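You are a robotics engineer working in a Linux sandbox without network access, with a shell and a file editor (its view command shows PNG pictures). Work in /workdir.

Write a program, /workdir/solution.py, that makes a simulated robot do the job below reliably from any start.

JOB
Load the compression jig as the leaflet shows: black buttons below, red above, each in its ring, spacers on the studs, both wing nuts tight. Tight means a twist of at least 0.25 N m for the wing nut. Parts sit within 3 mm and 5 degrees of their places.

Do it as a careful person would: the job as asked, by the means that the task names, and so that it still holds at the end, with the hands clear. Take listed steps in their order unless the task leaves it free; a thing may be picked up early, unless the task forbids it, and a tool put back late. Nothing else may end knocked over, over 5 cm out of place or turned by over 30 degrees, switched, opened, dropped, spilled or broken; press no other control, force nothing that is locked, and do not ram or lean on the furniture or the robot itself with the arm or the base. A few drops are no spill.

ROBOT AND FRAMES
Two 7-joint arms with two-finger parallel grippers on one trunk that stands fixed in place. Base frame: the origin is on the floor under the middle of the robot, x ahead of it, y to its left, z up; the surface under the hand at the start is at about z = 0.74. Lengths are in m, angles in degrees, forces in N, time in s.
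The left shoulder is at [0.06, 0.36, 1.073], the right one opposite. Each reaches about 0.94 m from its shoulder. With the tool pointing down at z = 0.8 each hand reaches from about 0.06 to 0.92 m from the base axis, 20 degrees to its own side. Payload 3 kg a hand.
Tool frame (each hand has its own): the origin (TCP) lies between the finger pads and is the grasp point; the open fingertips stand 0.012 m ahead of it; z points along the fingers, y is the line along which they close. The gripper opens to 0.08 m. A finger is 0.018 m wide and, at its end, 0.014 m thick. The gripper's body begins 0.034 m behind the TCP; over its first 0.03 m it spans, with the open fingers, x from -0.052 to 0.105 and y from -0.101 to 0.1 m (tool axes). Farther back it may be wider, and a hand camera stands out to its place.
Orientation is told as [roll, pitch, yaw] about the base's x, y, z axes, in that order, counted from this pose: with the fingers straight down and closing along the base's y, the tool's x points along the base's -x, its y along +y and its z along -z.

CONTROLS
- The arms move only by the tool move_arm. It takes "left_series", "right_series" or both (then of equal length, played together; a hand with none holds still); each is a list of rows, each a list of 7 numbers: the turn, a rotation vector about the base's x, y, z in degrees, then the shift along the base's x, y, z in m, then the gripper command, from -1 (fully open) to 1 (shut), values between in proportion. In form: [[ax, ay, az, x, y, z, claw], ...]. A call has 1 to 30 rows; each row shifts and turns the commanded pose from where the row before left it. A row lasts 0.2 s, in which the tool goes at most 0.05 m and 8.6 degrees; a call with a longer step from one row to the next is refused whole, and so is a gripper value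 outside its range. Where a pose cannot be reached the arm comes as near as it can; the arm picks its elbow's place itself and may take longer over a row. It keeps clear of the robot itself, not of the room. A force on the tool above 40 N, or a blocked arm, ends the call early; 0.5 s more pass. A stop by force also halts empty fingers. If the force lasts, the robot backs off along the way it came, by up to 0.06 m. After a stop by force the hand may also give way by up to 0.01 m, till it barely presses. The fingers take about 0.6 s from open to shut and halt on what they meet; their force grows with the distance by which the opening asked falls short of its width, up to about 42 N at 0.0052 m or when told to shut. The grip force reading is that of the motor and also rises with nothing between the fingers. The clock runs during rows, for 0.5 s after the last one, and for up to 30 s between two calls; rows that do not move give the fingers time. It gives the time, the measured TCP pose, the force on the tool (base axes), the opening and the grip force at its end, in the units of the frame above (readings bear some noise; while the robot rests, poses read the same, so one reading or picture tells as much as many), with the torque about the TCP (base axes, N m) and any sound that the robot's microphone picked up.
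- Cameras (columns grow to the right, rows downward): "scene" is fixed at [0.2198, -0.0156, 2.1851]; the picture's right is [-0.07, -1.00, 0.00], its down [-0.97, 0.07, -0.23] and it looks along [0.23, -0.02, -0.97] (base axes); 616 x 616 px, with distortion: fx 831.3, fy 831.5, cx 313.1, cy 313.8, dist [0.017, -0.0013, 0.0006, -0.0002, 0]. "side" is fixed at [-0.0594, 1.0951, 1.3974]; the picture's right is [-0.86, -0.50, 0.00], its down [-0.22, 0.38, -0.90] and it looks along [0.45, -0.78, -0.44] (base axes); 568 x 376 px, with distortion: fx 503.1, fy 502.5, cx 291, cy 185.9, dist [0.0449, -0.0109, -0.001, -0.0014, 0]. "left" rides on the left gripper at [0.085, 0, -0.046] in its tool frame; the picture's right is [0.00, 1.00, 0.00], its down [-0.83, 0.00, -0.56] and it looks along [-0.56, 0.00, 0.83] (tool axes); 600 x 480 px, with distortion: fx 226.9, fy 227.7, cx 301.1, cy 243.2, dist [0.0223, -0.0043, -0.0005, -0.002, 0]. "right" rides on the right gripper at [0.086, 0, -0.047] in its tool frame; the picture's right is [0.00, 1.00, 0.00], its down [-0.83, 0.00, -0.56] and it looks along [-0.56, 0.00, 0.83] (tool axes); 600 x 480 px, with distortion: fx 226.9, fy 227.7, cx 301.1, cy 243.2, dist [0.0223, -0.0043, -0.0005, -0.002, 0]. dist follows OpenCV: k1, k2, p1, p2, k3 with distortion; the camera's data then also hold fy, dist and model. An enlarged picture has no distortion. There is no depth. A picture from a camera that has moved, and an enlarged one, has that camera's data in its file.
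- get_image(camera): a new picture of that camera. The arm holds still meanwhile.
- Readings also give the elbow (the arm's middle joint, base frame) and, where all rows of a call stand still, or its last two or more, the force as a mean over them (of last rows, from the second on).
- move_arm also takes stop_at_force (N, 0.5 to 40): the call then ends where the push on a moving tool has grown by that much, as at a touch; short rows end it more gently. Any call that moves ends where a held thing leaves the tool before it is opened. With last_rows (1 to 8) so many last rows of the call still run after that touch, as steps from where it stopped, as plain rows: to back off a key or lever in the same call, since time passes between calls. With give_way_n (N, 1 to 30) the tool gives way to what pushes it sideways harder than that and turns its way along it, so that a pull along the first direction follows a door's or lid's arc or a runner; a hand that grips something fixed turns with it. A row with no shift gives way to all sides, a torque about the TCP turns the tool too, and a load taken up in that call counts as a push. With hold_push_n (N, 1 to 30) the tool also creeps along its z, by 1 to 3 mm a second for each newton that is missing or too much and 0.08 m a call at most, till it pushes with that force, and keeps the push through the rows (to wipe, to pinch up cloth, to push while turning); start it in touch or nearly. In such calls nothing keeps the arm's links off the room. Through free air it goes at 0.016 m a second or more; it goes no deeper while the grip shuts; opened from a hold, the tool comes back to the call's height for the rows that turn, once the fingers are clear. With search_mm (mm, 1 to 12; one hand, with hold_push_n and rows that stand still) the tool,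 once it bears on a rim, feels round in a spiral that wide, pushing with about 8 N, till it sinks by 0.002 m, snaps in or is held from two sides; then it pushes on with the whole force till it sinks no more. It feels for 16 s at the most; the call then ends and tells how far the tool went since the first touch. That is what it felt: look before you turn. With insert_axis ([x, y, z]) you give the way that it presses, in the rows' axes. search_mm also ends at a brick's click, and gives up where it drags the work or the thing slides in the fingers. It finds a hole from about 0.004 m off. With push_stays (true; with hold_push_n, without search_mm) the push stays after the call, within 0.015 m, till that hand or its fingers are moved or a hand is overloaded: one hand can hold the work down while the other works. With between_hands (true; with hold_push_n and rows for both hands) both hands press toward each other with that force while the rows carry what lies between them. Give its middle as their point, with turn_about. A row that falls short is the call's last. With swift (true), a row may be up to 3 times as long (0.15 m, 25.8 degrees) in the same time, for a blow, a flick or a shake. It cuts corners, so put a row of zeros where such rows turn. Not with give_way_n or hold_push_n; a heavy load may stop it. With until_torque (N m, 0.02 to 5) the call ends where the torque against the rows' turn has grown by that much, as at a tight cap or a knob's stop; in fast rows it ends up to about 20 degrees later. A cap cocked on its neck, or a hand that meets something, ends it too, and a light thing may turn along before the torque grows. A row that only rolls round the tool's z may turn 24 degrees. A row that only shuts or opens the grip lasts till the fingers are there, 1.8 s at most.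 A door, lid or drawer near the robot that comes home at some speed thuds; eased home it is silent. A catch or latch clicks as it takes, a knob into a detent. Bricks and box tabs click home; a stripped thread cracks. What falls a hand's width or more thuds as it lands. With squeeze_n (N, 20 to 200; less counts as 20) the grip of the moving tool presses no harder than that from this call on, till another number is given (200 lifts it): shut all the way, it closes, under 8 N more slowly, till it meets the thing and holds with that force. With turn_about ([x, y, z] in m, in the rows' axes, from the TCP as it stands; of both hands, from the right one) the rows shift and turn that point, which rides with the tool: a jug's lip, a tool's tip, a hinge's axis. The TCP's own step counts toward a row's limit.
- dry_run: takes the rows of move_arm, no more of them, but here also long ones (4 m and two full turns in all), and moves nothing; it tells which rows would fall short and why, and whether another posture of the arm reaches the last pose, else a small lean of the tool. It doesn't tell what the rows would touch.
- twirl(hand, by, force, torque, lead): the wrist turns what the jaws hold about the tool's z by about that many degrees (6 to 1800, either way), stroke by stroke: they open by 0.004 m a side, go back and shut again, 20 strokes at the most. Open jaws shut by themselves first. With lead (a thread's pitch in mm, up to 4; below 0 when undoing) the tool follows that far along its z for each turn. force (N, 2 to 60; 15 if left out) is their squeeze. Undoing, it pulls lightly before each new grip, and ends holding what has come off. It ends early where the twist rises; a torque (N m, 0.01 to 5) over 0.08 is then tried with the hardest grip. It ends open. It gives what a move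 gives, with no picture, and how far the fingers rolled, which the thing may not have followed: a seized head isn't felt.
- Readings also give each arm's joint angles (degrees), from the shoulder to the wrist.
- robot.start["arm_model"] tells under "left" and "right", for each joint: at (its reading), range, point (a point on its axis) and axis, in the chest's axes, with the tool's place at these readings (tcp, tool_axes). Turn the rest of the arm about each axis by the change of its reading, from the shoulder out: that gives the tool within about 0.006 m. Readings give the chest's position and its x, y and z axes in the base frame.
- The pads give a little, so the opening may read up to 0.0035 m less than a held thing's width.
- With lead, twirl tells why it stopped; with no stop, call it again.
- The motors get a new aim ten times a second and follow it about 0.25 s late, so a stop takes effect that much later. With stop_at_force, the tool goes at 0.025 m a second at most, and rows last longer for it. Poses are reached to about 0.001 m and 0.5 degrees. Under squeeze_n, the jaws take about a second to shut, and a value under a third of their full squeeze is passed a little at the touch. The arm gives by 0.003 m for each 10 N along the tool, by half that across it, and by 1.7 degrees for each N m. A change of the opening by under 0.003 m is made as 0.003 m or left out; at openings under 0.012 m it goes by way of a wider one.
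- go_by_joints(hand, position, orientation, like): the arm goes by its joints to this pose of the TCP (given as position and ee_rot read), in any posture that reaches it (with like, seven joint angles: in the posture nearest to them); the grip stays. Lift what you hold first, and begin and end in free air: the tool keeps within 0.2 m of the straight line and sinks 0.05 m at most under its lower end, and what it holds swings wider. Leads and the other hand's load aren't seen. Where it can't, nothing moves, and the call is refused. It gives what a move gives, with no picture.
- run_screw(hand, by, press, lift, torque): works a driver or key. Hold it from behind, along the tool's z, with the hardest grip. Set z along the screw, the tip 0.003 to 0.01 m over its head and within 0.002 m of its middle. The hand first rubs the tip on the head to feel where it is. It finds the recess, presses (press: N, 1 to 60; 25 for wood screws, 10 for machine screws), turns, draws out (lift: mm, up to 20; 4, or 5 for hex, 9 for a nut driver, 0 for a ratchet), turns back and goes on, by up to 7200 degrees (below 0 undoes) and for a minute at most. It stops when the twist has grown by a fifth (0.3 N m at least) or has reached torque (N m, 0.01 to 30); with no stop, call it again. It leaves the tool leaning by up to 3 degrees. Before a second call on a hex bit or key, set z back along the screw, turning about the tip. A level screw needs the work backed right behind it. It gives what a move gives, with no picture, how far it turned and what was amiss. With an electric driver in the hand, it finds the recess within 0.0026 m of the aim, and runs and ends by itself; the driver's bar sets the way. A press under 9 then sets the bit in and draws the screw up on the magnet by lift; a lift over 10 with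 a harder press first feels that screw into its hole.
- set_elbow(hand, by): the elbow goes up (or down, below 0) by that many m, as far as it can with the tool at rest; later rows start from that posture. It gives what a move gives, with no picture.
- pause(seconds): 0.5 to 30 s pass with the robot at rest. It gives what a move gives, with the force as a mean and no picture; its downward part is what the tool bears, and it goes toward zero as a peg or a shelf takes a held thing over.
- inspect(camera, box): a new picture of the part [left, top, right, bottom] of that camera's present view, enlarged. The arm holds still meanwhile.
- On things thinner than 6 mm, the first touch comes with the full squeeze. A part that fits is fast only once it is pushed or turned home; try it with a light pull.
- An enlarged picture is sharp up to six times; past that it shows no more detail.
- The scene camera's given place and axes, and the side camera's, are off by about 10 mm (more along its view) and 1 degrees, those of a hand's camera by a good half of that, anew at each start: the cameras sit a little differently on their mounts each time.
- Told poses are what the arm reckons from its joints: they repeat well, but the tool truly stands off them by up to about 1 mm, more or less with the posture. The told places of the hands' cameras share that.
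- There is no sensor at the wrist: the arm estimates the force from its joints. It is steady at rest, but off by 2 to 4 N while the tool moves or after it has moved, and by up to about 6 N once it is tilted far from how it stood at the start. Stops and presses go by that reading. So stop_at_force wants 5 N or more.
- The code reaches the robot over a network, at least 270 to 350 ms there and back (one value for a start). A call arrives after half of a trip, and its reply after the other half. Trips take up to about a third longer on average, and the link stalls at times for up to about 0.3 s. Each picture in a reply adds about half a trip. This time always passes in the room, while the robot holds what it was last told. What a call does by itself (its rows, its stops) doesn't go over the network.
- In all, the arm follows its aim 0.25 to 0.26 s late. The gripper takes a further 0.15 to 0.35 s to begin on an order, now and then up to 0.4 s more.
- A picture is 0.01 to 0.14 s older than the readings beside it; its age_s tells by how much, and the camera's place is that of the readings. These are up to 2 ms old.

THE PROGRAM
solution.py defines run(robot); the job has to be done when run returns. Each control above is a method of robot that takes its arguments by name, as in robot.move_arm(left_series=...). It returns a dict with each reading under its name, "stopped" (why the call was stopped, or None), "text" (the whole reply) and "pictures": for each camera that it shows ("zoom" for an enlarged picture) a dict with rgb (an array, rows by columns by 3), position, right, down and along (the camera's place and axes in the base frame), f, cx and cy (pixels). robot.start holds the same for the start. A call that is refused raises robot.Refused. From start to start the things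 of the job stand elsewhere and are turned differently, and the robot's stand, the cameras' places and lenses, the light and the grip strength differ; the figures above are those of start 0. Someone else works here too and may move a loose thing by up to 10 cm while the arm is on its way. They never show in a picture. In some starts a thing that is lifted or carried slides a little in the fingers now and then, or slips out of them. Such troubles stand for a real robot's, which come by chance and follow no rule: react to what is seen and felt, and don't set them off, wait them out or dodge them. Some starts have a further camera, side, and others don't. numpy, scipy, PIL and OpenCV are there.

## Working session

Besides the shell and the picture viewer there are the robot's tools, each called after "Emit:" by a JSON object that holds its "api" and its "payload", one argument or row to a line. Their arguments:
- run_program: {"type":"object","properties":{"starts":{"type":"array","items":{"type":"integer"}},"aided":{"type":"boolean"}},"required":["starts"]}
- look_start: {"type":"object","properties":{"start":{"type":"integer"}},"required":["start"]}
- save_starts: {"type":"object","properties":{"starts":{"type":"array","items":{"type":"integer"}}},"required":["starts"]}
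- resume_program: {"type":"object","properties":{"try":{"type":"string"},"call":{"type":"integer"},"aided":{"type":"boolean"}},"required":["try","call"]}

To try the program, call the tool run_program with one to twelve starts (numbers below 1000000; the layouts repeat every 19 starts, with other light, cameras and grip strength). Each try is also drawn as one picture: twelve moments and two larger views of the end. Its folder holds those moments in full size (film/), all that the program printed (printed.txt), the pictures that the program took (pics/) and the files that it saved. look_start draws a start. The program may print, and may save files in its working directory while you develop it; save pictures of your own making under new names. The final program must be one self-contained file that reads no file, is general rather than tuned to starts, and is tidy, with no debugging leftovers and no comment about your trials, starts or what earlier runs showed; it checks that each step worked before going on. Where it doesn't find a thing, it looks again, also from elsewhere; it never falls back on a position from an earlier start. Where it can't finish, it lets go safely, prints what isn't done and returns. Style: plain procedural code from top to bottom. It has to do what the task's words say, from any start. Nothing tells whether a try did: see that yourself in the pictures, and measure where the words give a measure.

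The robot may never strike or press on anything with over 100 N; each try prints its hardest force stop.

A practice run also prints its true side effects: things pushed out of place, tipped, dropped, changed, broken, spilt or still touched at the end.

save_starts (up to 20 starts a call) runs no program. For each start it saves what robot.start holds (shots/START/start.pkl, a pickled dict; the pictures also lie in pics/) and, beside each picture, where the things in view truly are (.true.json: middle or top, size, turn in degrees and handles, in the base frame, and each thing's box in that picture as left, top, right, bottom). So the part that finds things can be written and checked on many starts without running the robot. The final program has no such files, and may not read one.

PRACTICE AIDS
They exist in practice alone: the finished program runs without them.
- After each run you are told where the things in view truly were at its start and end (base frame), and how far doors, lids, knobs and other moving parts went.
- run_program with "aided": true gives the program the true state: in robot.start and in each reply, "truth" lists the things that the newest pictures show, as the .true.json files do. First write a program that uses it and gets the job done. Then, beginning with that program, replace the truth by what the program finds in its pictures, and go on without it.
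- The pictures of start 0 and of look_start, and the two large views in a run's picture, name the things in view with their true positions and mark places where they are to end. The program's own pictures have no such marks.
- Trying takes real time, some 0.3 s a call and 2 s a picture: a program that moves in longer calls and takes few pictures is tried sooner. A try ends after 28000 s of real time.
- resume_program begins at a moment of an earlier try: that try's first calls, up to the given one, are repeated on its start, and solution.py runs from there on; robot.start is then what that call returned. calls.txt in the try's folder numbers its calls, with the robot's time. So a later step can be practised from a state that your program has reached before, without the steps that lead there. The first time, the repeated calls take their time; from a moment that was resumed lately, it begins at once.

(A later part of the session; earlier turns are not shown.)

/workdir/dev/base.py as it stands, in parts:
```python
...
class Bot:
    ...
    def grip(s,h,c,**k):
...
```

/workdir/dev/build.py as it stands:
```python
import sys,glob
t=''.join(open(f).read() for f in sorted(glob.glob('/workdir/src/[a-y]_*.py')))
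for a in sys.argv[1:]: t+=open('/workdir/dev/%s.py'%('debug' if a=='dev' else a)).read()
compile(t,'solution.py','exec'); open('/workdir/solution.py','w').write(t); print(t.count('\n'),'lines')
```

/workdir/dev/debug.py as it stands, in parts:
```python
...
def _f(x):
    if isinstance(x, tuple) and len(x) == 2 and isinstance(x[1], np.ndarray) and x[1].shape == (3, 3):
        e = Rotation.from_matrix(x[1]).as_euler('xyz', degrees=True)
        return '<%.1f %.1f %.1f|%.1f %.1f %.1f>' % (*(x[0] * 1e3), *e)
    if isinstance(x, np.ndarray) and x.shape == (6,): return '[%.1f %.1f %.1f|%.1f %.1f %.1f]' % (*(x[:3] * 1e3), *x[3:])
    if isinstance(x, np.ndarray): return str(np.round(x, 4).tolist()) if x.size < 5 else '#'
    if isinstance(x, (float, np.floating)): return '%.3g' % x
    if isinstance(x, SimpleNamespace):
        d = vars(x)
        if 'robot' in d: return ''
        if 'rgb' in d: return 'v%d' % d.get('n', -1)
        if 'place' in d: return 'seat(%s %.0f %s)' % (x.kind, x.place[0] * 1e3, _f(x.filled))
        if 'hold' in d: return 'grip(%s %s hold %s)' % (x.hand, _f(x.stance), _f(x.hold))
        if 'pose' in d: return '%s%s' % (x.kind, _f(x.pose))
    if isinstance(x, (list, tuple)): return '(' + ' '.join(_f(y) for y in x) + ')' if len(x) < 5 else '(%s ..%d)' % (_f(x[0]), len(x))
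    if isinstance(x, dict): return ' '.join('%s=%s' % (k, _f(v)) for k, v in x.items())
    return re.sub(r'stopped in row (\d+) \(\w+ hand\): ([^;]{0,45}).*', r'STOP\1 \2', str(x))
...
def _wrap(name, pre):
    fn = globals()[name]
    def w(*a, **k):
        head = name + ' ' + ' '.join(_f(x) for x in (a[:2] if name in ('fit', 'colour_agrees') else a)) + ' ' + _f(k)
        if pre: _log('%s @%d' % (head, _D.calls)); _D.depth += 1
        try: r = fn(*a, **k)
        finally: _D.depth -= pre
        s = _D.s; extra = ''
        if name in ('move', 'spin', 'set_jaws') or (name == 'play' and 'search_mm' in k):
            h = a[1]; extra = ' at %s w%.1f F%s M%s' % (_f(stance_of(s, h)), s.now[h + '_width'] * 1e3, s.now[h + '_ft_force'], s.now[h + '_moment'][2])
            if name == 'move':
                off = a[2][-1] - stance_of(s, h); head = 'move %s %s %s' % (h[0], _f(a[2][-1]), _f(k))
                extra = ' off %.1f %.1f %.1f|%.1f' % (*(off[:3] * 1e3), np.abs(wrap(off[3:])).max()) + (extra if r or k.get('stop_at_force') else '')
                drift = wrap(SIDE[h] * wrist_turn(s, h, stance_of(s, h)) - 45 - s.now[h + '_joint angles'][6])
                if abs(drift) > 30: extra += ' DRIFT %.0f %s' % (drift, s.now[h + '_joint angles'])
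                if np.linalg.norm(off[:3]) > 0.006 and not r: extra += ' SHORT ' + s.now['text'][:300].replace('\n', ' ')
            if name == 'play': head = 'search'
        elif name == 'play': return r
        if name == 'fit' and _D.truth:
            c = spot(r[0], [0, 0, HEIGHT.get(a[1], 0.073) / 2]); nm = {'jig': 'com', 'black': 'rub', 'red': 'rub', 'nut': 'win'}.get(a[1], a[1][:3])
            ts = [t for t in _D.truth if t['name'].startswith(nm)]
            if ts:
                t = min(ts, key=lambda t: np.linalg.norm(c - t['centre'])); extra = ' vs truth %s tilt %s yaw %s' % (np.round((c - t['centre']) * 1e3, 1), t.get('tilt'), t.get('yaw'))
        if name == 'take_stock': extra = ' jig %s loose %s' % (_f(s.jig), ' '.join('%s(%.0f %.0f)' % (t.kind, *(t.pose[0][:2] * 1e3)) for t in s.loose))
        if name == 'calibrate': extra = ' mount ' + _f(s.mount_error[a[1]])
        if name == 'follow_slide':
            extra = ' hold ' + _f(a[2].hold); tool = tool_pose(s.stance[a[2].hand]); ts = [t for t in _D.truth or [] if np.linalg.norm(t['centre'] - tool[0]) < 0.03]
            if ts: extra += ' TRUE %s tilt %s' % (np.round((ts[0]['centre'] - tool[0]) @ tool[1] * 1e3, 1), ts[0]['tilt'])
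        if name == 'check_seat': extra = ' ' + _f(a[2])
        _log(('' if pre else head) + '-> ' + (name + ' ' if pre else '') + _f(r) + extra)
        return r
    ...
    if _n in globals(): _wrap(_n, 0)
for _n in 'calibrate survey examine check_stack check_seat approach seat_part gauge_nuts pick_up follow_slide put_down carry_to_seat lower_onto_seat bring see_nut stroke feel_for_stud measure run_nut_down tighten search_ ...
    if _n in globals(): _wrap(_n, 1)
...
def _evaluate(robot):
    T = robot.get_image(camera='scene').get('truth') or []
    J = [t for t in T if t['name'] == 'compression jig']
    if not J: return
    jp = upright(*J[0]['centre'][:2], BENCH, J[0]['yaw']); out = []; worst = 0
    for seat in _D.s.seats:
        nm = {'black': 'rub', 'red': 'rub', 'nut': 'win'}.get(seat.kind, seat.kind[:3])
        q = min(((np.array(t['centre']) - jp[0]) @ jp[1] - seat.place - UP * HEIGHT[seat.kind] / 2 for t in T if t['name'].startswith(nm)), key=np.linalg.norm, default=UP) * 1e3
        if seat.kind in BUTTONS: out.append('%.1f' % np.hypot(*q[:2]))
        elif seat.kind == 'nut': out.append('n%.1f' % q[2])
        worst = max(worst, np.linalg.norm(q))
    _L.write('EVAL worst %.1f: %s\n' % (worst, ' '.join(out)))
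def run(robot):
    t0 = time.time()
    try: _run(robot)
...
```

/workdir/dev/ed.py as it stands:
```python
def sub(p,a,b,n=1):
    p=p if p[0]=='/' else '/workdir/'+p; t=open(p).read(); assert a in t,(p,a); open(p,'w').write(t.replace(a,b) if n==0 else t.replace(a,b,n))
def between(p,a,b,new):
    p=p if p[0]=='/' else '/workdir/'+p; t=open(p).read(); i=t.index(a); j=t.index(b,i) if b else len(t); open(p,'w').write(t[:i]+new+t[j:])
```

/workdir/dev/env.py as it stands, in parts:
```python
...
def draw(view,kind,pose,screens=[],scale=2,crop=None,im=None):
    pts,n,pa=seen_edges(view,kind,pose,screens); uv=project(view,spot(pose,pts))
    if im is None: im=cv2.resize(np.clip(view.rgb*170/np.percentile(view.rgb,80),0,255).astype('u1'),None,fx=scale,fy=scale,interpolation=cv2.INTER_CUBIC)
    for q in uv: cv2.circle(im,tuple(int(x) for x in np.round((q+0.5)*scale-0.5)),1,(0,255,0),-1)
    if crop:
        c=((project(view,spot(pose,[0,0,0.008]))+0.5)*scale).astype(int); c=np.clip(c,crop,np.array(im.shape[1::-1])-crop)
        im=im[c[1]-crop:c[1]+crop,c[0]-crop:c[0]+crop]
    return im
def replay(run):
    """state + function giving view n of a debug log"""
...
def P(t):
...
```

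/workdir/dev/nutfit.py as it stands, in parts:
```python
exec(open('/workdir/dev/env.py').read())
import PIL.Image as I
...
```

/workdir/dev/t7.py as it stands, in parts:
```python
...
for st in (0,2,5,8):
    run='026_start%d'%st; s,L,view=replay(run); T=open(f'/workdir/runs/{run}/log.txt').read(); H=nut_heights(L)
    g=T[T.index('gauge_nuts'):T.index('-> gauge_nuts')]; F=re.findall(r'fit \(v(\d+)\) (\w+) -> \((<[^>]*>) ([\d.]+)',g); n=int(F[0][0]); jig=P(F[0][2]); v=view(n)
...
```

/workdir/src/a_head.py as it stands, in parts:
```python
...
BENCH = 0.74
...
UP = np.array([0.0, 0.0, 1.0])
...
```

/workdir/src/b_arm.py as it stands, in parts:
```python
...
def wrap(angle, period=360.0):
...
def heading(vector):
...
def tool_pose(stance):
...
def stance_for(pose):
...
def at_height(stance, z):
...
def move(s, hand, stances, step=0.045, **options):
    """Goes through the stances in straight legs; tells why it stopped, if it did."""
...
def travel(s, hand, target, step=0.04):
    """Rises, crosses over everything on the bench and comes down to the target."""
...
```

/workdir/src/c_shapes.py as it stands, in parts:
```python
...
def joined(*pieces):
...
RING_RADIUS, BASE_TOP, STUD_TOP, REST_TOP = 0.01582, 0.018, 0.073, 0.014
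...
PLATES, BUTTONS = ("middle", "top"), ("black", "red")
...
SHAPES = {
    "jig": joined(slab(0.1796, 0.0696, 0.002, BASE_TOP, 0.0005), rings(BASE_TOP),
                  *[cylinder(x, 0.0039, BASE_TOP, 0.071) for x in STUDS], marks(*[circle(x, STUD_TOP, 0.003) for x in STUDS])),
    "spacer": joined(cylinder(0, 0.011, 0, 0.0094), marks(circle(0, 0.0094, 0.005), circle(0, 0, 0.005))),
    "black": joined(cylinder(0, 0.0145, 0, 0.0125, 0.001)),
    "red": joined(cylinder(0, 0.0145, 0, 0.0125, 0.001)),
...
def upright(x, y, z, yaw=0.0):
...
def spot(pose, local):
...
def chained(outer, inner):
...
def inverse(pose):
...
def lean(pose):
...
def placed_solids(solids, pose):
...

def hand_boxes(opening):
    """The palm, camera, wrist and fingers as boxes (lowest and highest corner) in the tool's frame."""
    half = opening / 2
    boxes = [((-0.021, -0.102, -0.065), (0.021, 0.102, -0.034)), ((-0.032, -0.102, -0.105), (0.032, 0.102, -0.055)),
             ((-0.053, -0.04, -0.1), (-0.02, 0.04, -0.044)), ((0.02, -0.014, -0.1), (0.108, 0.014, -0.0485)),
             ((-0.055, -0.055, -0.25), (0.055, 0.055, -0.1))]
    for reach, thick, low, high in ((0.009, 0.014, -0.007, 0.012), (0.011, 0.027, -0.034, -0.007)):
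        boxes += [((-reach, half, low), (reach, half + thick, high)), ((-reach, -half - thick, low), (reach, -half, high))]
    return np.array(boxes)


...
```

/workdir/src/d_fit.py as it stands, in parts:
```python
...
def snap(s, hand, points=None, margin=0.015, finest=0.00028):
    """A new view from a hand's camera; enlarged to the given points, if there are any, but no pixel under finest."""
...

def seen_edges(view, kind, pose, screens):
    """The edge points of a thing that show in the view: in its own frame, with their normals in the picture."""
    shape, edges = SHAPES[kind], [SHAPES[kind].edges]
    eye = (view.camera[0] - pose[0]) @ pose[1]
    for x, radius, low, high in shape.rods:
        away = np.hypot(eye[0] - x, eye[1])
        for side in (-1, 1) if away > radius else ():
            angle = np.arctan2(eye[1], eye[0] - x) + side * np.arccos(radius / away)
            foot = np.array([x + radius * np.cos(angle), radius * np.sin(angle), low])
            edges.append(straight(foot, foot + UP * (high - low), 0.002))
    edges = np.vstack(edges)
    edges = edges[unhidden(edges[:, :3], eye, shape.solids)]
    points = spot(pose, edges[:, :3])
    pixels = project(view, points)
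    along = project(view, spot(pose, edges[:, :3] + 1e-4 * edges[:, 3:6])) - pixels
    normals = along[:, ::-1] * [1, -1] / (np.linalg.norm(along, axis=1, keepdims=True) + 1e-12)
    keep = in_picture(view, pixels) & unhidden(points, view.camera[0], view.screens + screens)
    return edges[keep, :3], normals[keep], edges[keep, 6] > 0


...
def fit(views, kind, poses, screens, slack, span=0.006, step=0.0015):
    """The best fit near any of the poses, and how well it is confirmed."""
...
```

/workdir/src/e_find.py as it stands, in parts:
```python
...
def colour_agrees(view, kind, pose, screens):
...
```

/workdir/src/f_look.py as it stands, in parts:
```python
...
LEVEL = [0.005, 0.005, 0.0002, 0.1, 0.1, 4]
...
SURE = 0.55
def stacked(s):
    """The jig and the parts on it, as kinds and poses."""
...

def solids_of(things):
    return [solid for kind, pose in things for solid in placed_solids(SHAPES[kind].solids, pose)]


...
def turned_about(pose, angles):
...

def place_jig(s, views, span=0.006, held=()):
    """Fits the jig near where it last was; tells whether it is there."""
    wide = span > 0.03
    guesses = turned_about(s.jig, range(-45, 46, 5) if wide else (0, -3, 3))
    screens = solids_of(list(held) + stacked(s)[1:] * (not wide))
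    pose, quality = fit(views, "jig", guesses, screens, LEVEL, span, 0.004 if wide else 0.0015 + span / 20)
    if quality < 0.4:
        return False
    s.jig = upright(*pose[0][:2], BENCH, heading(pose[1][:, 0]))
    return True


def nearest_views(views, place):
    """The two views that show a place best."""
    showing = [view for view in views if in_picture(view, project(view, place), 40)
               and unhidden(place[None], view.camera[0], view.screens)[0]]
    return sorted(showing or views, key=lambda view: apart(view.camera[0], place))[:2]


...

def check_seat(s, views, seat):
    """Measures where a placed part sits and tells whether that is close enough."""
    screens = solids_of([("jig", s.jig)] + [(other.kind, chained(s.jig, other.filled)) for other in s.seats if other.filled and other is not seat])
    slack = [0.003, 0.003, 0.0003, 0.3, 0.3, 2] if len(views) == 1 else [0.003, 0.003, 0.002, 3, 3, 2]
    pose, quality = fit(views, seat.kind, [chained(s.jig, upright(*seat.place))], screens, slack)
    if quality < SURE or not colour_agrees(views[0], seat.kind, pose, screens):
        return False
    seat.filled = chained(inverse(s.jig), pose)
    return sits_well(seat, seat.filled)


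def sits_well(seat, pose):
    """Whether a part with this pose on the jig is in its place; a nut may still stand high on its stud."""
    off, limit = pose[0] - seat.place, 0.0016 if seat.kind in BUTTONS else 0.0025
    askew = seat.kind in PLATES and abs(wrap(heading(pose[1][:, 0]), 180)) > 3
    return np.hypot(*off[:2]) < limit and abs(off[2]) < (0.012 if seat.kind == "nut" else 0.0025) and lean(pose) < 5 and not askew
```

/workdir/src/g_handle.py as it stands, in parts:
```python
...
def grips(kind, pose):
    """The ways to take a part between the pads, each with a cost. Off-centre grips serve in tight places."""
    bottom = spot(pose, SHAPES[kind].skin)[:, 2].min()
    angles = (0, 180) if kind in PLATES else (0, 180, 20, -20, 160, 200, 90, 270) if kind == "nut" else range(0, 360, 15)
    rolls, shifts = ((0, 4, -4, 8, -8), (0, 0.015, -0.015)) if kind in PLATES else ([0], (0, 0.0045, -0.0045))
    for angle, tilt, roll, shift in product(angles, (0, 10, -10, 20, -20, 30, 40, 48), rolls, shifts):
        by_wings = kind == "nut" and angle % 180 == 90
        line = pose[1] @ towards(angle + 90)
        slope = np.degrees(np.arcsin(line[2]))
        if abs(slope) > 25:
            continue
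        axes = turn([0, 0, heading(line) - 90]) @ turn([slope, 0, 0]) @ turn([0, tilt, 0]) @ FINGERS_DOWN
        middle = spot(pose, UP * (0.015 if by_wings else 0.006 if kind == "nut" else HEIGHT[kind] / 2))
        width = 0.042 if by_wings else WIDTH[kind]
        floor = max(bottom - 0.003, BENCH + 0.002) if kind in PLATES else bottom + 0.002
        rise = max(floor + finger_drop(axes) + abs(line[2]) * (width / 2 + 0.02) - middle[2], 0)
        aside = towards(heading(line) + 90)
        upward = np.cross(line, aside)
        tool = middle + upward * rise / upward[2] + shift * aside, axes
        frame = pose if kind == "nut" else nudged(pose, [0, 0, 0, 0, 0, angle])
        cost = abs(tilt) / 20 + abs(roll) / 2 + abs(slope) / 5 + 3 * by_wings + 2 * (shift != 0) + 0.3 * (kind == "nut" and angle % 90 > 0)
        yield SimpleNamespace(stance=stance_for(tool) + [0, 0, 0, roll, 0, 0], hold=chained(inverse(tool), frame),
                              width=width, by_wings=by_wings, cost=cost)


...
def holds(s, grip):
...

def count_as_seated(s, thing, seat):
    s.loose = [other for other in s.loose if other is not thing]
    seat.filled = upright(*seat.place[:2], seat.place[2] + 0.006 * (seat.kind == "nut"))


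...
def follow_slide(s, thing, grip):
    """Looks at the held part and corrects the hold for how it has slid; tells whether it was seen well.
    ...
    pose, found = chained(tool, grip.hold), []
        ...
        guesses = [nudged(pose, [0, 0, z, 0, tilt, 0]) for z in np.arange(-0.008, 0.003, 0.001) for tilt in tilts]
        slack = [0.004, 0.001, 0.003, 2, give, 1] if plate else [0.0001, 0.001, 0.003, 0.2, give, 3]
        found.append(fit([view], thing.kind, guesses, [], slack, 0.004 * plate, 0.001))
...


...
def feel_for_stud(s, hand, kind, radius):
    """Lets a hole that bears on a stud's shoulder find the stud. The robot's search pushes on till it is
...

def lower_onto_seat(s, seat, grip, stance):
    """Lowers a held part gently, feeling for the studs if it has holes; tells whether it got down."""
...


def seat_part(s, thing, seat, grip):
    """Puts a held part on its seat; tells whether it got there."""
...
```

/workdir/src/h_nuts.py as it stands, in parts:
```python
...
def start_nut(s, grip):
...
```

```bash
cd /workdir && python3 - <<'E'
exec(open('dev/ed.py').read())
import re
t=open('src/d_fit.py').read()
t=t.replace('def seen_edges(view, kind, pose, screens):','def seen_edges(view, shape, pose, screens):').replace('    shape, edges = SHAPES[kind], [SHAPES[kind].edges]\n','    edges = [shape.edges]\n')
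t=re.sub(r'\b(views?), kind,',r'\1, shape,',t)
assert 'kind' not in t
open('src/d_fit.py','w').write(t)
for f in ('f_look','g_handle','h_nuts'):
    t=open(f'src/{f}.py').read()
    t=re.sub(r'(fit\((?:\[view\]|views|nearest_views\(views, np\.r_\[place, BENCH\]\))|edge_misses\(view), (kind|seat\.kind|thing\.kind|"\w+"),',r'\1, SHAPES[\2],',t)
    open(f'src/{f}.py','w').write(t)
sub('src/c_shapes.py','def hand_boxes(opening):','''def placed_shape(shape, pose):
    """A shape as a piece of a larger one; its rods are left out."""
    edges = np.c_[spot(pose, shape.edges[:, :3]), shape.edges[:, 3:6] @ pose[1].T, shape.edges[:, 6]]
    return SimpleNamespace(edges=[edges], rods=[], solids=placed_solids(shape.solids, pose), skin=[spot(pose, shape.skin)])


def hand_boxes(opening):''')
sub('src/f_look.py','def solids_of(things):','''def stack_shape(s):
    """The jig with the parts on it, as one shape. The nuts, which turn, are not part of it."""
    parts = [placed_shape(SHAPES[seat.kind], seat.filled) for seat in s.seats if seat.filled and seat.kind != "nut"]
    stack = joined(placed_shape(SHAPES["jig"], upright(0, 0, 0)), *parts)
    stack.rods = SHAPES["jig"].rods
    return stack


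def solids_of(things):''')
between('src/f_look.py','def place_jig','def nearest_views','''def place_jig(s, views, span=0.006, held=()):
    """Fits the jig near where it last was; tells whether it is there. Where a held part hides some of it, its load helps."""
    wide = span > 0.03
    guesses = turned_about(s.jig, range(-45, 46, 5) if wide else (0, -3, 3))
    shape, screens = (stack_shape(s), held) if held or wide else (SHAPES["jig"], stacked(s)[1:])
    pose, quality = fit(views, shape, guesses, solids_of(screens), LEVEL, span, 0.004 if wide else 0.0015 + span / 20)
    if quality < 0.4:
        return False
    s.jig = upright(*pose[0][:2], BENCH, heading(pose[1][:, 0]))
    return True


''')
between('src/f_look.py','def check_seat',None,'''def check_seat(s, views, seat):
    """Measures where a placed part sits and tells whether that is close enough. Its height shows only in two views."""
    screens = solids_of([("jig", s.jig)] + [(other.kind, chained(s.jig, other.filled)) for other in s.seats if other.filled and other is not seat])
    rises, slack = ([0], [0.003, 0.003, 0.0003, 0.3, 0.3, 2]) if len(views) == 1 else ((0, 0.003, 0.006), [0.003, 0.003, 0.002, 2, 2, 2])
    pose, quality = fit(views, SHAPES[seat.kind], [chained(s.jig, upright(*(seat.place + rise * UP))) for rise in rises], screens, slack)
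    if quality < SURE + 0.1 * (len(views) == 1) or not colour_agrees(views[0], seat.kind, pose, screens):
        return False
    seat.filled = chained(inverse(s.jig), pose)
    return sits_well(seat, seat.filled)


def sits_well(seat, pose):
    """Whether a part with this pose on the jig is in its place; a nut may still stand high on its stud."""
    off, limit = pose[0] - seat.place, 0.0016 if seat.kind in BUTTONS else 0.0025
    askew = seat.kind in PLATES and max(abs(wrap(heading(pose[1][:, 0]), 180)), lean(pose)) > 2
    return np.hypot(*off[:2]) < limit and abs(off[2]) < (0.012 if seat.kind == "nut" else 0.0018) and lean(pose) < 5 and not askew
''')
sub('src/g_handle.py','''        tool = middle + upward * rise / upward[2] + shift * aside, axes
''','''        stance = stance_for((middle + upward * rise / upward[2] + shift * aside, axes)) + [0, 0, 0, roll, 0, 0]
''')
sub('src/g_handle.py','''        yield SimpleNamespace(stance=stance_for(tool) + [0, 0, 0, roll, 0, 0], hold=chained(inverse(tool), frame),
                              width=width, by_wings=by_wings, cost=cost)''','''        yield SimpleNamespace(stance=stance, hold=chained(inverse(tool_pose(stance)), frame), width=width, by_wings=by_wings, cost=cost)''')
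sub('src/g_handle.py','[0.004, 0.001, 0.003, 2, give, 1]','[0.004, 0.001, 0.003, 6, give, 1]')
between('src/g_handle.py','def lower_onto_seat','def seat_part','''def centre_button(s, seat, hand):
    """Looks at a held button that bears on its seat and shifts it to the middle of its ring."""
    place = chained(s.jig, upright(*seat.place))
    view = snap(s, hand, spot(place, SHAPES[seat.kind].skin), 0.025)
    button, quality = fit([view], SHAPES[seat.kind], [place], solids_of(stacked(s)), LEVEL, 0.004, 0.0005)
    jig, jig_quality = fit([view], stack_shape(s), [s.jig], solids_of([(seat.kind, button)]), [0.002, 0.002, 0.0002, 0.1, 0.1, 0.5], 0.002, 0.0005)
    shift, here = np.r_[(spot(jig, seat.place) - button[0])[:2], 0, 0, 0, 0], s.stance[hand]
    if min(quality, jig_quality) > 0.5 and np.linalg.norm(shift) > 0.0005:
        raised = at_height(here, here[2] + 0.004)
        move(s, hand, [raised, raised + shift, at_height(here + shift, here[2] + 0.0005)], step=0.004)


def lower_onto_seat(s, seat, grip, stance):
    """Lowers a held part gently, feeling for the studs if it has holes; tells whether it got down."""
    hand, depth = grip.hand, stance[2] - spot(tool_pose(stance), grip.hold[0])[2]
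    above = at_height(stance, stance[2] + 0.015 if seat.kind in BUTTONS else BENCH + STUD_TOP + depth + 0.005)
    if travel(s, hand, above) or not holds(s, grip):
        return False
    lowest = stance[2] + {"nut": 0.0095, "spacer": 0.008, "middle": 0.0025, "top": 0.0025}.get(seat.kind, 0.004)
    for radius in (0, 0.0013, 0.0023):
        if radius:
            feel_for_stud(s, hand, seat.kind, radius)
            stance = np.r_[s.stance[hand][:2], stance[2:]]
        if holds(s, grip):
            move(s, hand, [at_height(stance, stance[2] - (0.0012 if seat.kind in BUTTONS else 0.0005))], stop_at_force=8)
        if s.stance[hand][2] < lowest or seat.kind in BUTTONS or not holds(s, grip):
            break
    return holds(s, grip) and s.stance[hand][2] < lowest


''')
sub('src/g_handle.py','''            count_as_seated(s, thing, seat)
            if seat.kind == "nut":
                start_nut(s, grip)
''','''            if seat.kind in BUTTONS:
                centre_button(s, seat, grip.hand)
            elif seat.kind == "nut":
                start_nut(s, grip)
            count_as_seated(s, thing, seat)
''')
# debug wrapper: shapes by name
sub('dev/debug.py',"    def w(*a, **k):\n","    def w(*a, **k):\n        real = a\n        if name == 'fit': a = (a[0], next((n for n, x in SHAPES.items() if x is a[1]), 'jig'), *a[2:])\n")
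sub('dev/debug.py',"r = fn(*a, **k)","r = fn(*real, **k)")
sub('dev/debug.py',"stroke feel_for_stud","stroke centre_button feel_for_stud")
sub('dev/env.py',"seen_edges(view,kind,pose,screens)","seen_edges(view,SHAPES[kind] if isinstance(kind,str) else kind,pose,screens)")
E
grep -n "fit(\|edge_misses(" src/[f-i]*.py | cut -c1-120
cat > dev/t8.py <<'E'
exec(open('/workdir/dev/env.py').read())
import re,time
for st in (1,3,4,9,10,14):
  run='029_start%d'%st; s,L,view=replay(run); T=open(f'/workdir/runs/{run}/log.txt').read()
  for m in list(re.finditer(r'fit \(v(\d+)\) (top|middle) -> \((<[^>]*>).*\n.*\n.*follow_slide True.*\n *fit \(v(\d+)\) jig -> \((<[^>]*>) (\S+)\) vs truth (.*)',T))[:3]:
    n=int(m.group(4)); v=view(n); t0=time.time(); J=[t for t in L[n]['truth'] if 'jig' in t['name']][0]
    pose,q=fit([v],stack_shape(s),turned_about(s.jig,(0,-3,3)),solids_of([(m.group(2),P(m.group(3)))]),LEVEL,0.006,0.0018); old=P(m.group(5))
    e=lambda p:'%.1f %.1f %.1f'%(*((p[0][:2]-J['centre'][:2])*1e3),wrap(heading(p[1][:,0])-J['yaw'],180))
    print(st,m.group(2),'before',e(s.jig),'| old',e(old),m.group(6),'| new',e(pose),round(q,2),round(time.time()-t0,1))
E
python3 dev/t8.py
```

```text
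src/f_look.py:64:            fits = {kind: fit([view], SHAPES[kind], [upright(*place, BENCH + z, yaw) for z in levels], 
src/f_look.py:81:        seen, quality = fit([view], SHAPES[kind], guesses, [], [0.01, 0.01, 0.01, 2, 2, 3], 0.032, 0.00
src/f_look.py:82:        points, normals, painted, pixels, miss, trust = edge_misses(view, SHAPES[kind], seen, [], 2)
src/f_look.py:126:    pose, quality = fit(views, shape, guesses, solids_of(screens), LEVEL, span, 0.004 if wide else 0.0
src/f_look.py:159:        found = [fit(nearest_views(views, np.r_[place, BENCH]), SHAPES[kind], [upright(*place, BENCH +
src/f_look.py:225:        pose, quality = fit(views, SHAPES[kind], turned_about(level, angles), screens, LEVEL, 0.015)
src/f_look.py:235:    pose, quality = fit(views, SHAPES[kind], guesses, screens, FREE, 0.02, 0.002)
src/f_look.py:277:    pose, quality = fit(views, SHAPES[seat.kind], [chained(s.jig, upright(*(seat.place + rise * UP))) 
src/g_handle.py:192:        found.append(fit([view], SHAPES[thing.kind], guesses, [], slack, 0.004 * plate, 0.001))
src/g_handle.py:243:    button, quality = fit([view], SHAPES[seat.kind], [place], solids_of(stacked(s)), LEVEL, 0.004, 0
src/g_handle.py:244:    jig, jig_quality = fit([view], stack_shape(s), [s.jig], solids_of([(seat.kind, button)]), [0.002
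src/h_nuts.py:56:        pose, quality = fit([view], SHAPES["nut"], nut_guesses(s.jig, seat, (0, -0.002, 0.002), range(0
src/h_nuts.py:108:        jig, quality = fit([view], SHAPES["jig"], turned_about(s.jig, (0, -3, 3)), solids_of(stacked(s
src/h_nuts.py:109:        found = [fit([view], SHAPES["top"], [chained(jig, upright(0, 0, nuts[0].place[2] - HEIGHT["top
src/h_nuts.py:113:            found.append(fit([view], SHAPES["nut"], guesses, [], [0.0007, 0.0007, 0.003, 0.4, 0.4, 6],
1 middle before -0.3 -0.6 -0.3 | old 1.1 -1.0 -0.1 0.743 | new 1.1 -0.9 -0.1 0.76 0.2
1 top before -0.3 -0.6 -0.4 | old 1.3 -0.6 0.3 0.519 | new 1.0 -1.1 -0.2 0.74 0.2
3 middle before 0.5 -0.3 0.3 | old 0.1 -0.2 0.1 0.908 | new 0.1 -0.1 0.2 0.9 0.2
3 top before 0.1 -0.2 0.3 | old 0.1 -0.1 0.1 0.85 | new 0.2 -0.0 0.2 0.8 0.2
4 middle before 0.3 0.6 0.0 | old 0.1 0.3 0.1 0.854 | new 0.1 0.4 0.1 0.84 0.2
4 top before 0.9 1.1 0.1 | old -1.9 -0.1 -1.8 0.712 | new 0.7 0.0 0.3 0.82 0.2
4 top before -1.9 -0.1 -1.8 | old -0.4 0.1 0.2 0.79 | new 0.4 0.0 0.4 0.83 0.2
9 middle before -0.4 -0.4 -0.2 | old -0.4 -0.5 -0.4 0.699 | new -0.4 -0.5 -0.3 0.75 0.1
9 top before 1.5 0.8 -0.1 | old 3.0 6.2 2.8 0.617 | new 1.6 0.6 -0.1 0.83 0.2
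9 top before 3.0 6.2 2.8 | old 3.4 6.5 4.9 0.665 | new 1.6 0.6 -0.1 0.83 0.2
10 middle before -0.2 -0.8 0.3 | old -0.1 -0.3 0.0 0.754 | new -0.2 -0.3 0.1 0.78 0.2
10 top before 0.1 1.0 0.2 | old -0.2 2.2 1.3 0.704 | new -0.1 0.8 0.2 0.89 0.2
14 middle before -0.8 -0.2 0.1 | old -0.4 0.1 -0.2 0.724 | new -0.4 0.0 -0.1 0.77 0.3
14 top before -0.1 -0.4 -0.0 | old 1.5 0.3 -0.3 0.84 | new 0.7 -0.1 0.0 0.81 0.2
```

```bash
cd /workdir && python3 - <<'E'
exec(open('dev/ed.py').read())
sub('src/f_look.py','if held or wide else','if held or span > 0.02 else')
sub('src/f_look.py','Where a held part hides some of it, its load helps.','Its load helps where the view is hidden or far.')
E
python3 dev/build.py dev
```

```text
1510 lines
```

Emit:
{"api": "run_program", "payload": {
  "starts": [1,6,9,10,16,17,18,7],
  "aided": true
}}

```text
start 1: the program ran to its end; ended at 1067 s after 518 calls; force stops 0; side effects: none; picture: runs/030_start1/film.png
truly, at the start (base frame, m): compression jig middle [0.642, 0.038, 0.776], turned -1.0 degrees; spacer ring middle [0.768, 0.348, 0.745], turned 55.0 degrees; spacer ring middle [0.685, 0.293, 0.745], turned -141.0 degrees; rubber button middle [0.735, -0.187, 0.746], turned 22.0 degrees; rubber button middle [0.712, -0.131, 0.746], turned 56.0 degrees; rubber button middle [0.724, -0.464, 0.746], turned -52.0 degrees; middle plate middle [0.768, 0.211, 0.758], turned -106.0 degrees; spacer ring middle [0.878, 0.436, 0.745], turned 120.0 degrees; spacer ring middle [0.612, 0.355, 0.745], turned -124.0 degrees; rubber button middle [0.64, -0.278, 0.746], turned -111.0 degrees; rubber button middle [0.768, -0.097, 0.746], turned -54.0 degrees; rubber button middle [0.859, 0.055, 0.746], turned -73.0 degrees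; top plate middle [0.844, 0.189, 0.758], turned -106.0 degrees; wing nut middle [0.84, -0.333, 0.75], turned 64.0 degrees; wing nut middle [0.834, -0.106, 0.75], turned -15.0 degrees; plate rest middle [0.806, 0.2, 0.747], turned -106.0 degrees
truly, at the end (base frame, m): compression jig middle [0.64, 0.036, 0.776], turned -3.0 degrees; spacer ring middle [0.707, 0.034, 0.783], turned 69.0 degrees; spacer ring middle [0.706, 0.033, 0.763], turned -144.0 degrees; rubber button middle [0.674, 0.035, 0.764], turned -9.0 degrees; rubber button middle [0.641, 0.037, 0.764], turned 10.0 degrees; rubber button middle [0.606, 0.038, 0.764], turned -84.0 degrees; middle plate middle [0.641, 0.036, 0.774], turned -2.0 degrees; spacer ring middle [0.574, 0.039, 0.783], turned 58.0 degrees; spacer ring middle [0.574, 0.039, 0.763], turned -110.0 degrees; rubber button middle [0.606, 0.038, 0.784], turned -143.0 degrees; rubber button middle [0.641, 0.036, 0.784], turned -73.0 degrees; rubber button middle [0.675, 0.035, 0.784], turned -151.0 degrees; top plate middle [0.64, 0.036, 0.794], turned -2.0 degrees; wing nut middle [0.573, 0.039, 0.809], turned -55.0 degrees; wing nut middle [0.707, 0.033, 0.809], turned 140.0 degrees
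The jig is loaded and both wing nuts are tight.

start 6: the program ran to its end; ended at 321 s after 161 calls; force stops 0; side effects: none; picture: runs/030_start6/film.png
truly, at the start (base frame, m): compression jig middle [0.547, -0.058, 0.776], turned -77.0 degrees; spacer ring middle [0.726, 0.055, 0.745], turned 59.0 degrees; spacer ring middle [0.464, 0.054, 0.745], turned -180.0 degrees; rubber button middle [0.633, -0.167, 0.746], turned 6.0 degrees; rubber button middle [0.624, -0.355, 0.746], turned -89.0 degrees; rubber button middle [0.354, -0.198, 0.746], turned -15.0 degrees; middle plate middle [0.552, 0.173, 0.758], turned -91.0 degrees; spacer ring middle [0.434, 0.261, 0.745], turned 40.0 degrees; spacer ring middle [0.759, 0.216, 0.745], turned 26.0 degrees; rubber button middle [0.444, -0.352, 0.746], turned -73.0 degrees; rubber button middle [0.481, -0.262, 0.746], turned -82.0 degrees; rubber button middle [0.577, -0.392, 0.746], turned 180.0 degrees; top plate middle [0.632, 0.172, 0.758], turned -91.0 degrees; wing nut middle [0.57, -0.331, 0.75], turned -137.0 degrees; wing nut middle [0.583, -0.249, 0.75], turned 91.0 degrees; plate rest middle [0.592, 0.172, 0.747], turned -91.0 degrees
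truly, at the end (base frame, m): compression jig middle [0.547, -0.058, 0.776], turned -77.0 degrees; spacer ring middle [0.532, 0.008, 0.763], turned 118.0 degrees; spacer ring middle [0.562, -0.123, 0.763], turned 149.0 degrees; rubber button middle [0.548, -0.058, 0.764], turned -25.0 degrees; rubber button middle [0.539, -0.025, 0.764], turned 14.0 degrees; rubber button middle [0.556, -0.091, 0.764], turned 14.0 degrees; middle plate middle [0.547, -0.058, 0.774], turned -77.0 degrees; spacer ring middle [0.434, 0.261, 0.745], turned 40.0 degrees; spacer ring middle [0.695, 0.052, 0.751], turned 111.0 degrees; rubber button middle [0.444, -0.352, 0.746], turned -73.0 degrees; rubber button middle [0.481, -0.262, 0.746], turned -82.0 degrees; rubber button middle [0.577, -0.392, 0.746], turned 180.0 degrees; top plate middle [0.632, 0.172, 0.758], turned -91.0 degrees; wing nut middle [0.57, -0.331, 0.75], turned -137.0 degrees; wing nut middle [0.583, -0.249, 0.75], turned 91.0 degrees
Not done: there is no room to put a part down. Parts not in place: spacer, spacer, red, red, red, top, nut, nut. The wing nuts are not tight.

start 9: the program ran to its end; ended at 1044 s after 510 calls; force stops 0; side effects: none; picture: runs/030_start9/film.png
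truly, at the start (base frame, m): compression jig middle [0.448, -0.281, 0.776], turned -29.0 degrees; spacer ring middle [0.373, -0.064, 0.745], turned 110.0 degrees; spacer ring middle [0.626, 0.36, 0.745], turned -21.0 degrees; rubber button middle [0.664, -0.239, 0.746], turned -9.0 degrees; rubber button middle [0.592, -0.226, 0.746], turned -33.0 degrees; rubber button middle [0.611, -0.332, 0.746], turned 154.0 degrees; middle plate middle [0.529, 0.157, 0.758], turned -97.0 degrees; spacer ring middle [0.453, 0.28, 0.745], turned 43.0 degrees; spacer ring middle [0.548, 0.279, 0.745], turned -100.0 degrees; rubber button middle [0.699, 0.185, 0.746], turned 166.0 degrees; rubber button middle [0.518, -0.06, 0.746], turned 7.0 degrees; rubber button middle [0.677, -0.4, 0.746], turned 38.0 degrees; top plate middle [0.608, 0.147, 0.758], turned -97.0 degrees; wing nut middle [0.508, -0.454, 0.75], turned 169.0 degrees; wing nut middle [0.599, -0.166, 0.75], turned -22.0 degrees; plate rest middle [0.569, 0.152, 0.747], turned -97.0 degrees
truly, at the end (base frame, m): compression jig middle [0.444, -0.291, 0.776], turned -39.0 degrees; spacer ring middle [0.496, -0.334, 0.763], turned 39.0 degrees; spacer ring middle [0.393, -0.249, 0.783], turned -92.0 degrees; rubber button middle [0.418, -0.27, 0.764], turned -78.0 degrees; rubber button middle [0.445, -0.292, 0.764], turned -133.0 degrees; rubber button middle [0.472, -0.314, 0.764], turned 85.0 degrees; middle plate middle [0.445, -0.292, 0.774], turned 140.0 degrees; spacer ring middle [0.392, -0.249, 0.763], turned 79.0 degrees; spacer ring middle [0.496, -0.334, 0.783], turned -140.0 degrees; rubber button middle [0.418, -0.27, 0.784], turned 173.0 degrees; rubber button middle [0.444, -0.292, 0.784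], turned -1.0 degrees; rubber button middle [0.473, -0.314, 0.784], turned -17.0 degrees; top plate middle [0.445, -0.292, 0.794], turned -39.0 degrees; wing nut middle [0.496, -0.334, 0.809], turned 32.0 degrees; wing nut middle [0.392, -0.249, 0.809], turned -62.0 degrees
The jig is loaded and both wing nuts are tight.

start 10: the program ran to its end; ended at 1009 s after 477 calls; force stops 0; side effects: none; picture: runs/030_start10/film.png
truly, at the start (base frame, m): compression jig middle [0.531, 0.015, 0.776], turned 8.0 degrees; spacer ring middle [0.378, 0.131, 0.745], turned -169.0 degrees; spacer ring middle [0.656, 0.479, 0.745], turned 71.0 degrees; rubber button middle [0.702, -0.332, 0.746], turned -48.0 degrees; rubber button middle [0.42, -0.177, 0.746], turned -47.0 degrees; rubber button middle [0.552, -0.13, 0.746], turned 168.0 degrees; middle plate middle [0.543, 0.189, 0.758], turned -81.0 degrees; spacer ring middle [0.488, 0.544, 0.745], turned 165.0 degrees; spacer ring middle [0.576, 0.361, 0.745], turned -11.0 degrees; rubber button middle [0.763, 0.226, 0.746], turned 71.0 degrees; rubber button middle [0.614, -0.256, 0.746], turned -51.0 degrees; rubber button middle [0.636, -0.091, 0.746], turned 68.0 degrees; top plate middle [0.622, 0.202, 0.758], turned -81.0 degrees; wing nut middle [0.734, -0.106, 0.75], turned 81.0 degrees; wing nut middle [0.639, -0.335, 0.75], turned -98.0 degrees; plate rest middle [0.582, 0.196, 0.747], turned -81.0 degrees
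truly, at the end (base frame, m): compression jig middle [0.531, 0.009, 0.776], turned 9.0 degrees; spacer ring middle [0.465, -0.001, 0.763], turned 124.0 degrees; spacer ring middle [0.465, -0.001, 0.783], turned 5.0 degrees; rubber button middle [0.566, 0.014, 0.764], turned -51.0 degrees; rubber button middle [0.496, 0.004, 0.764], turned -113.0 degrees; rubber button middle [0.53, 0.009, 0.764], turned -94.0 degrees; middle plate middle [0.531, 0.009, 0.774], turned -172.0 degrees; spacer ring middle [0.597, 0.019, 0.783], turned -171.0 degrees; spacer ring middle [0.597, 0.02, 0.763], turned 43.0 degrees; rubber button middle [0.566, 0.014, 0.784], turned 139.0 degrees; rubber button middle [0.497, 0.004, 0.784], turned -103.0 degrees; rubber button middle [0.532, 0.009, 0.784], turned 178.0 degrees; top plate middle [0.531, 0.009, 0.794], turned -171.0 degrees; wing nut middle [0.464, -0.001, 0.809], turned -80.0 degrees; wing nut middle [0.597, 0.019, 0.809], turned 79.0 degrees
The jig is loaded and both wing nuts are tight.

start 16: the program ran to its end; ended at 1040 s after 507 calls; force stops 0; side effects: none; picture: runs/030_start16/film.png
truly, at the start (base frame, m): compression jig middle [0.639, -0.189, 0.776], turned -79.0 degrees; spacer ring middle [0.719, -0.029, 0.745], turned 14.0 degrees; spacer ring middle [0.553, 0.28, 0.745], turned -175.0 degrees; rubber button middle [0.683, -0.4, 0.746], turned 140.0 degrees; rubber button middle [0.414, -0.123, 0.746], turned 34.0 degrees; rubber button middle [0.705, -0.513, 0.746], turned -114.0 degrees; middle plate middle [0.583, 0.096, 0.758], turned -96.0 degrees; spacer ring middle [0.69, 0.239, 0.745], turned 120.0 degrees; spacer ring middle [0.501, 0.097, 0.745], turned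 162.0 degrees; rubber button middle [0.739, -0.26, 0.746], turned -54.0 degrees; rubber button middle [0.537, -0.368, 0.746], turned 99.0 degrees; rubber button middle [0.468, -0.138, 0.746], turned -175.0 degrees; top plate middle [0.663, 0.088, 0.758], turned -96.0 degrees; wing nut middle [0.502, -0.453, 0.75], turned -109.0 degrees; wing nut middle [0.66, -0.335, 0.75], turned -14.0 degrees; plate rest middle [0.623, 0.092, 0.747], turned -96.0 degrees
truly, at the end (base frame, m): compression jig middle [0.64, -0.189, 0.776], turned -79.0 degrees; spacer ring middle [0.653, -0.254, 0.763], turned 100.0 degrees; spacer ring middle [0.628, -0.123, 0.783], turned 166.0 degrees; rubber button middle [0.641, -0.188, 0.764], turned -120.0 degrees; rubber button middle [0.647, -0.223, 0.764], turned -45.0 degrees; rubber button middle [0.633, -0.154, 0.764], turned -74.0 degrees; middle plate middle [0.64, -0.188, 0.774], turned -79.0 degrees; spacer ring middle [0.653, -0.255, 0.783], turned 116.0 degrees; spacer ring middle [0.628, -0.123, 0.763], turned 144.0 degrees; rubber button middle [0.641, -0.188, 0.784], turned 17.0 degrees; rubber button middle [0.647, -0.222, 0.784], turned 125.0 degrees; rubber button middle [0.634, -0.153, 0.784], turned -179.0 degrees; top plate middle [0.639, -0.188, 0.795], turned -79.0 degrees; wing nut middle [0.628, -0.123, 0.809], turned -153.0 degrees; wing nut middle [0.653, -0.255, 0.809], turned -160.0 degrees
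The jig is loaded and both wing nuts are tight.

start 17: the program ran to its end; ended at 596 s after 261 calls; force stops 0; side effects: none; picture: runs/030_start17/film.png
truly, at the start (base frame, m): compression jig middle [0.622, -0.069, 0.776], turned -23.0 degrees; spacer ring middle [0.806, -0.038, 0.745], turned 169.0 degrees; spacer ring middle [0.549, 0.354, 0.745], turned -82.0 degrees; rubber button middle [0.607, -0.459, 0.746], turned -78.0 degrees; rubber button middle [0.877, -0.059, 0.746], turned 168.0 degrees; rubber button middle [0.713, -0.254, 0.746], turned 113.0 degrees; middle plate middle [0.706, 0.17, 0.758], turned -80.0 degrees; spacer ring middle [0.88, 0.093, 0.745], turned 164.0 degrees; spacer ring middle [0.567, 0.103, 0.745], turned 99.0 degrees; rubber button middle [0.807, -0.304, 0.746], turned 48.0 degrees; rubber button middle [0.772, -0.09, 0.746], turned 162.0 degrees; rubber button middle [0.791, -0.204, 0.746], turned 126.0 degrees; top plate middle [0.785, 0.184, 0.758], turned -80.0 degrees; wing nut middle [0.644, -0.281, 0.75], turned -59.0 degrees; wing nut middle [0.886, -0.258, 0.75], turned 96.0 degrees; plate rest middle [0.746, 0.177, 0.747], turned -80.0 degrees
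truly, at the end (base frame, m): compression jig middle [0.633, -0.075, 0.776], turned -14.0 degrees; spacer ring middle [0.699, -0.091, 0.763], turned -147.0 degrees; spacer ring middle [0.549, 0.354, 0.745], turned -82.0 degrees; rubber button middle [0.667, -0.082, 0.764], turned -117.0 degrees; rubber button middle [0.877, -0.059, 0.746], turned 168.0 degrees; rubber button middle [0.633, -0.076, 0.764], turned -101.0 degrees; middle plate middle [0.706, 0.17, 0.758], turned -80.0 degrees; spacer ring middle [0.88, 0.093, 0.745], turned 164.0 degrees; spacer ring middle [0.569, -0.059, 0.763], turned 176.0 degrees; rubber button middle [0.807, -0.304, 0.746], turned 48.0 degrees; rubber button middle [0.772, -0.09, 0.746], turned 162.0 degrees; rubber button middle [0.791, -0.204, 0.746], turned 126.0 degrees; top plate middle [0.785, 0.184, 0.758], turned -80.0 degrees; wing nut middle [0.644, -0.281, 0.75], turned -59.0 degrees; wing nut middle [0.886, -0.258, 0.75], turned 96.0 degrees
Not done: a part (black) cannot be taken. Parts not in place: black, middle, spacer, spacer, red, red, red, top, nut, nut. The wing nuts are not tight.

start 18: the program ran to its end; ended at 989 s after 486 calls; force stops 0; side effects: none; picture: runs/030_start18/film.png
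truly, at the start (base frame, m): compression jig middle [0.552, 0.004, 0.776], turned -14.0 degrees; spacer ring middle [0.388, 0.19, 0.745], turned 163.0 degrees; spacer ring middle [0.6, 0.413, 0.745], turned 5.0 degrees; rubber button middle [0.697, -0.294, 0.746], turned 180.0 degrees; rubber button middle [0.767, -0.246, 0.746], turned 149.0 degrees; rubber button middle [0.593, 0.152, 0.746], turned 180.0 degrees; middle plate middle [0.552, 0.278, 0.758], turned -89.0 degrees; spacer ring middle [0.539, 0.164, 0.745], turned -115.0 degrees; spacer ring middle [0.645, 0.098, 0.745], turned -11.0 degrees; rubber button middle [0.595, 0.106, 0.746], turned -4.0 degrees; rubber button middle [0.387, 0.057, 0.746], turned 26.0 degrees; rubber button middle [0.566, -0.122, 0.746], turned 136.0 degrees; top plate middle [0.632, 0.279, 0.758], turned -89.0 degrees; wing nut middle [0.634, -0.107, 0.75], turned -90.0 degrees; wing nut middle [0.394, -0.245, 0.75], turned -165.0 degrees; plate rest middle [0.592, 0.278, 0.747], turned -89.0 degrees
truly, at the end (base frame, m): compression jig middle [0.553, 0.006, 0.776], turned -17.0 degrees; spacer ring middle [0.616, -0.014, 0.783], turned 175.0 degrees; spacer ring middle [0.489, 0.027, 0.783], turned 15.0 degrees; rubber button middle [0.519, 0.017, 0.764], turned -63.0 degrees; rubber button middle [0.585, -0.005, 0.764], turned -124.0 degrees; rubber button middle [0.553, 0.006, 0.764], turned -153.0 degrees; middle plate middle [0.553, 0.006, 0.774], turned -17.0 degrees; spacer ring middle [0.49, 0.026, 0.763], turned -72.0 degrees; spacer ring middle [0.617, -0.014, 0.763], turned 1.0 degrees; rubber button middle [0.552, 0.006, 0.784], turned 23.0 degrees; rubber button middle [0.519, 0.016, 0.784], turned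 69.0 degrees; rubber button middle [0.585, -0.004, 0.784], turned -152.0 degrees; top plate middle [0.553, 0.005, 0.795], turned -17.0 degrees; wing nut middle [0.617, -0.014, 0.809], turned 119.0 degrees; wing nut middle [0.489, 0.026, 0.809], turned 133.0 degrees
The jig is loaded and both wing nuts are tight.

start 7: the program ran to its end; ended at 998 s after 479 calls; force stops 0; side effects: none; picture: runs/030_start7/film.png
truly, at the start (base frame, m): compression jig middle [0.659, -0.129, 0.776], turned -136.0 degrees; spacer ring middle [0.865, 0.04, 0.745], turned -63.0 degrees; spacer ring middle [0.685, 0.0, 0.745], turned 37.0 degrees; rubber button middle [0.494, -0.446, 0.746], turned 87.0 degrees; rubber button middle [0.756, -0.293, 0.746], turned -157.0 degrees; rubber button middle [0.711, -0.361, 0.746], turned -137.0 degrees; middle plate middle [0.715, 0.128, 0.758], turned -89.0 degrees; spacer ring middle [0.623, 0.057, 0.745], turned 165.0 degrees; spacer ring middle [0.649, 0.138, 0.745], turned -94.0 degrees; rubber button middle [0.845, -0.224, 0.746], turned 76.0 degrees; rubber button middle [0.737, 0.004, 0.746], turned -110.0 degrees; rubber button middle [0.798, -0.024, 0.746], turned 156.0 degrees; top plate middle [0.795, 0.129, 0.758], turned -89.0 degrees; wing nut middle [0.529, -0.261, 0.75], turned 95.0 degrees; wing nut middle [0.701, -0.487, 0.75], turned 38.0 degrees; plate rest middle [0.755, 0.129, 0.747], turned -89.0 degrees
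truly, at the end (base frame, m): compression jig middle [0.659, -0.13, 0.776], turned -137.0 degrees; spacer ring middle [0.707, -0.084, 0.783], turned -121.0 degrees; spacer ring middle [0.611, -0.176, 0.763], turned 49.0 degrees; rubber button middle [0.684, -0.106, 0.764], turned 116.0 degrees; rubber button middle [0.659, -0.13, 0.764], turned -144.0 degrees; rubber button middle [0.633, -0.155, 0.764], turned -139.0 degrees; middle plate middle [0.659, -0.131, 0.774], turned -137.0 degrees; spacer ring middle [0.708, -0.084, 0.763], turned 133.0 degrees; spacer ring middle [0.61, -0.176, 0.783], turned -153.0 degrees; rubber button middle [0.684, -0.106, 0.784], turned 74.0 degrees; rubber button middle [0.659, -0.129, 0.784], turned -171.0 degrees; rubber button middle [0.633, -0.155, 0.784], turned 140.0 degrees; top plate middle [0.659, -0.131, 0.794], turned -136.0 degrees; wing nut middle [0.61, -0.176, 0.809], turned 148.0 degrees; wing nut middle [0.707, -0.084, 0.809], turned -3.0 degrees
The jig is loaded and both wing nuts are tight.
```

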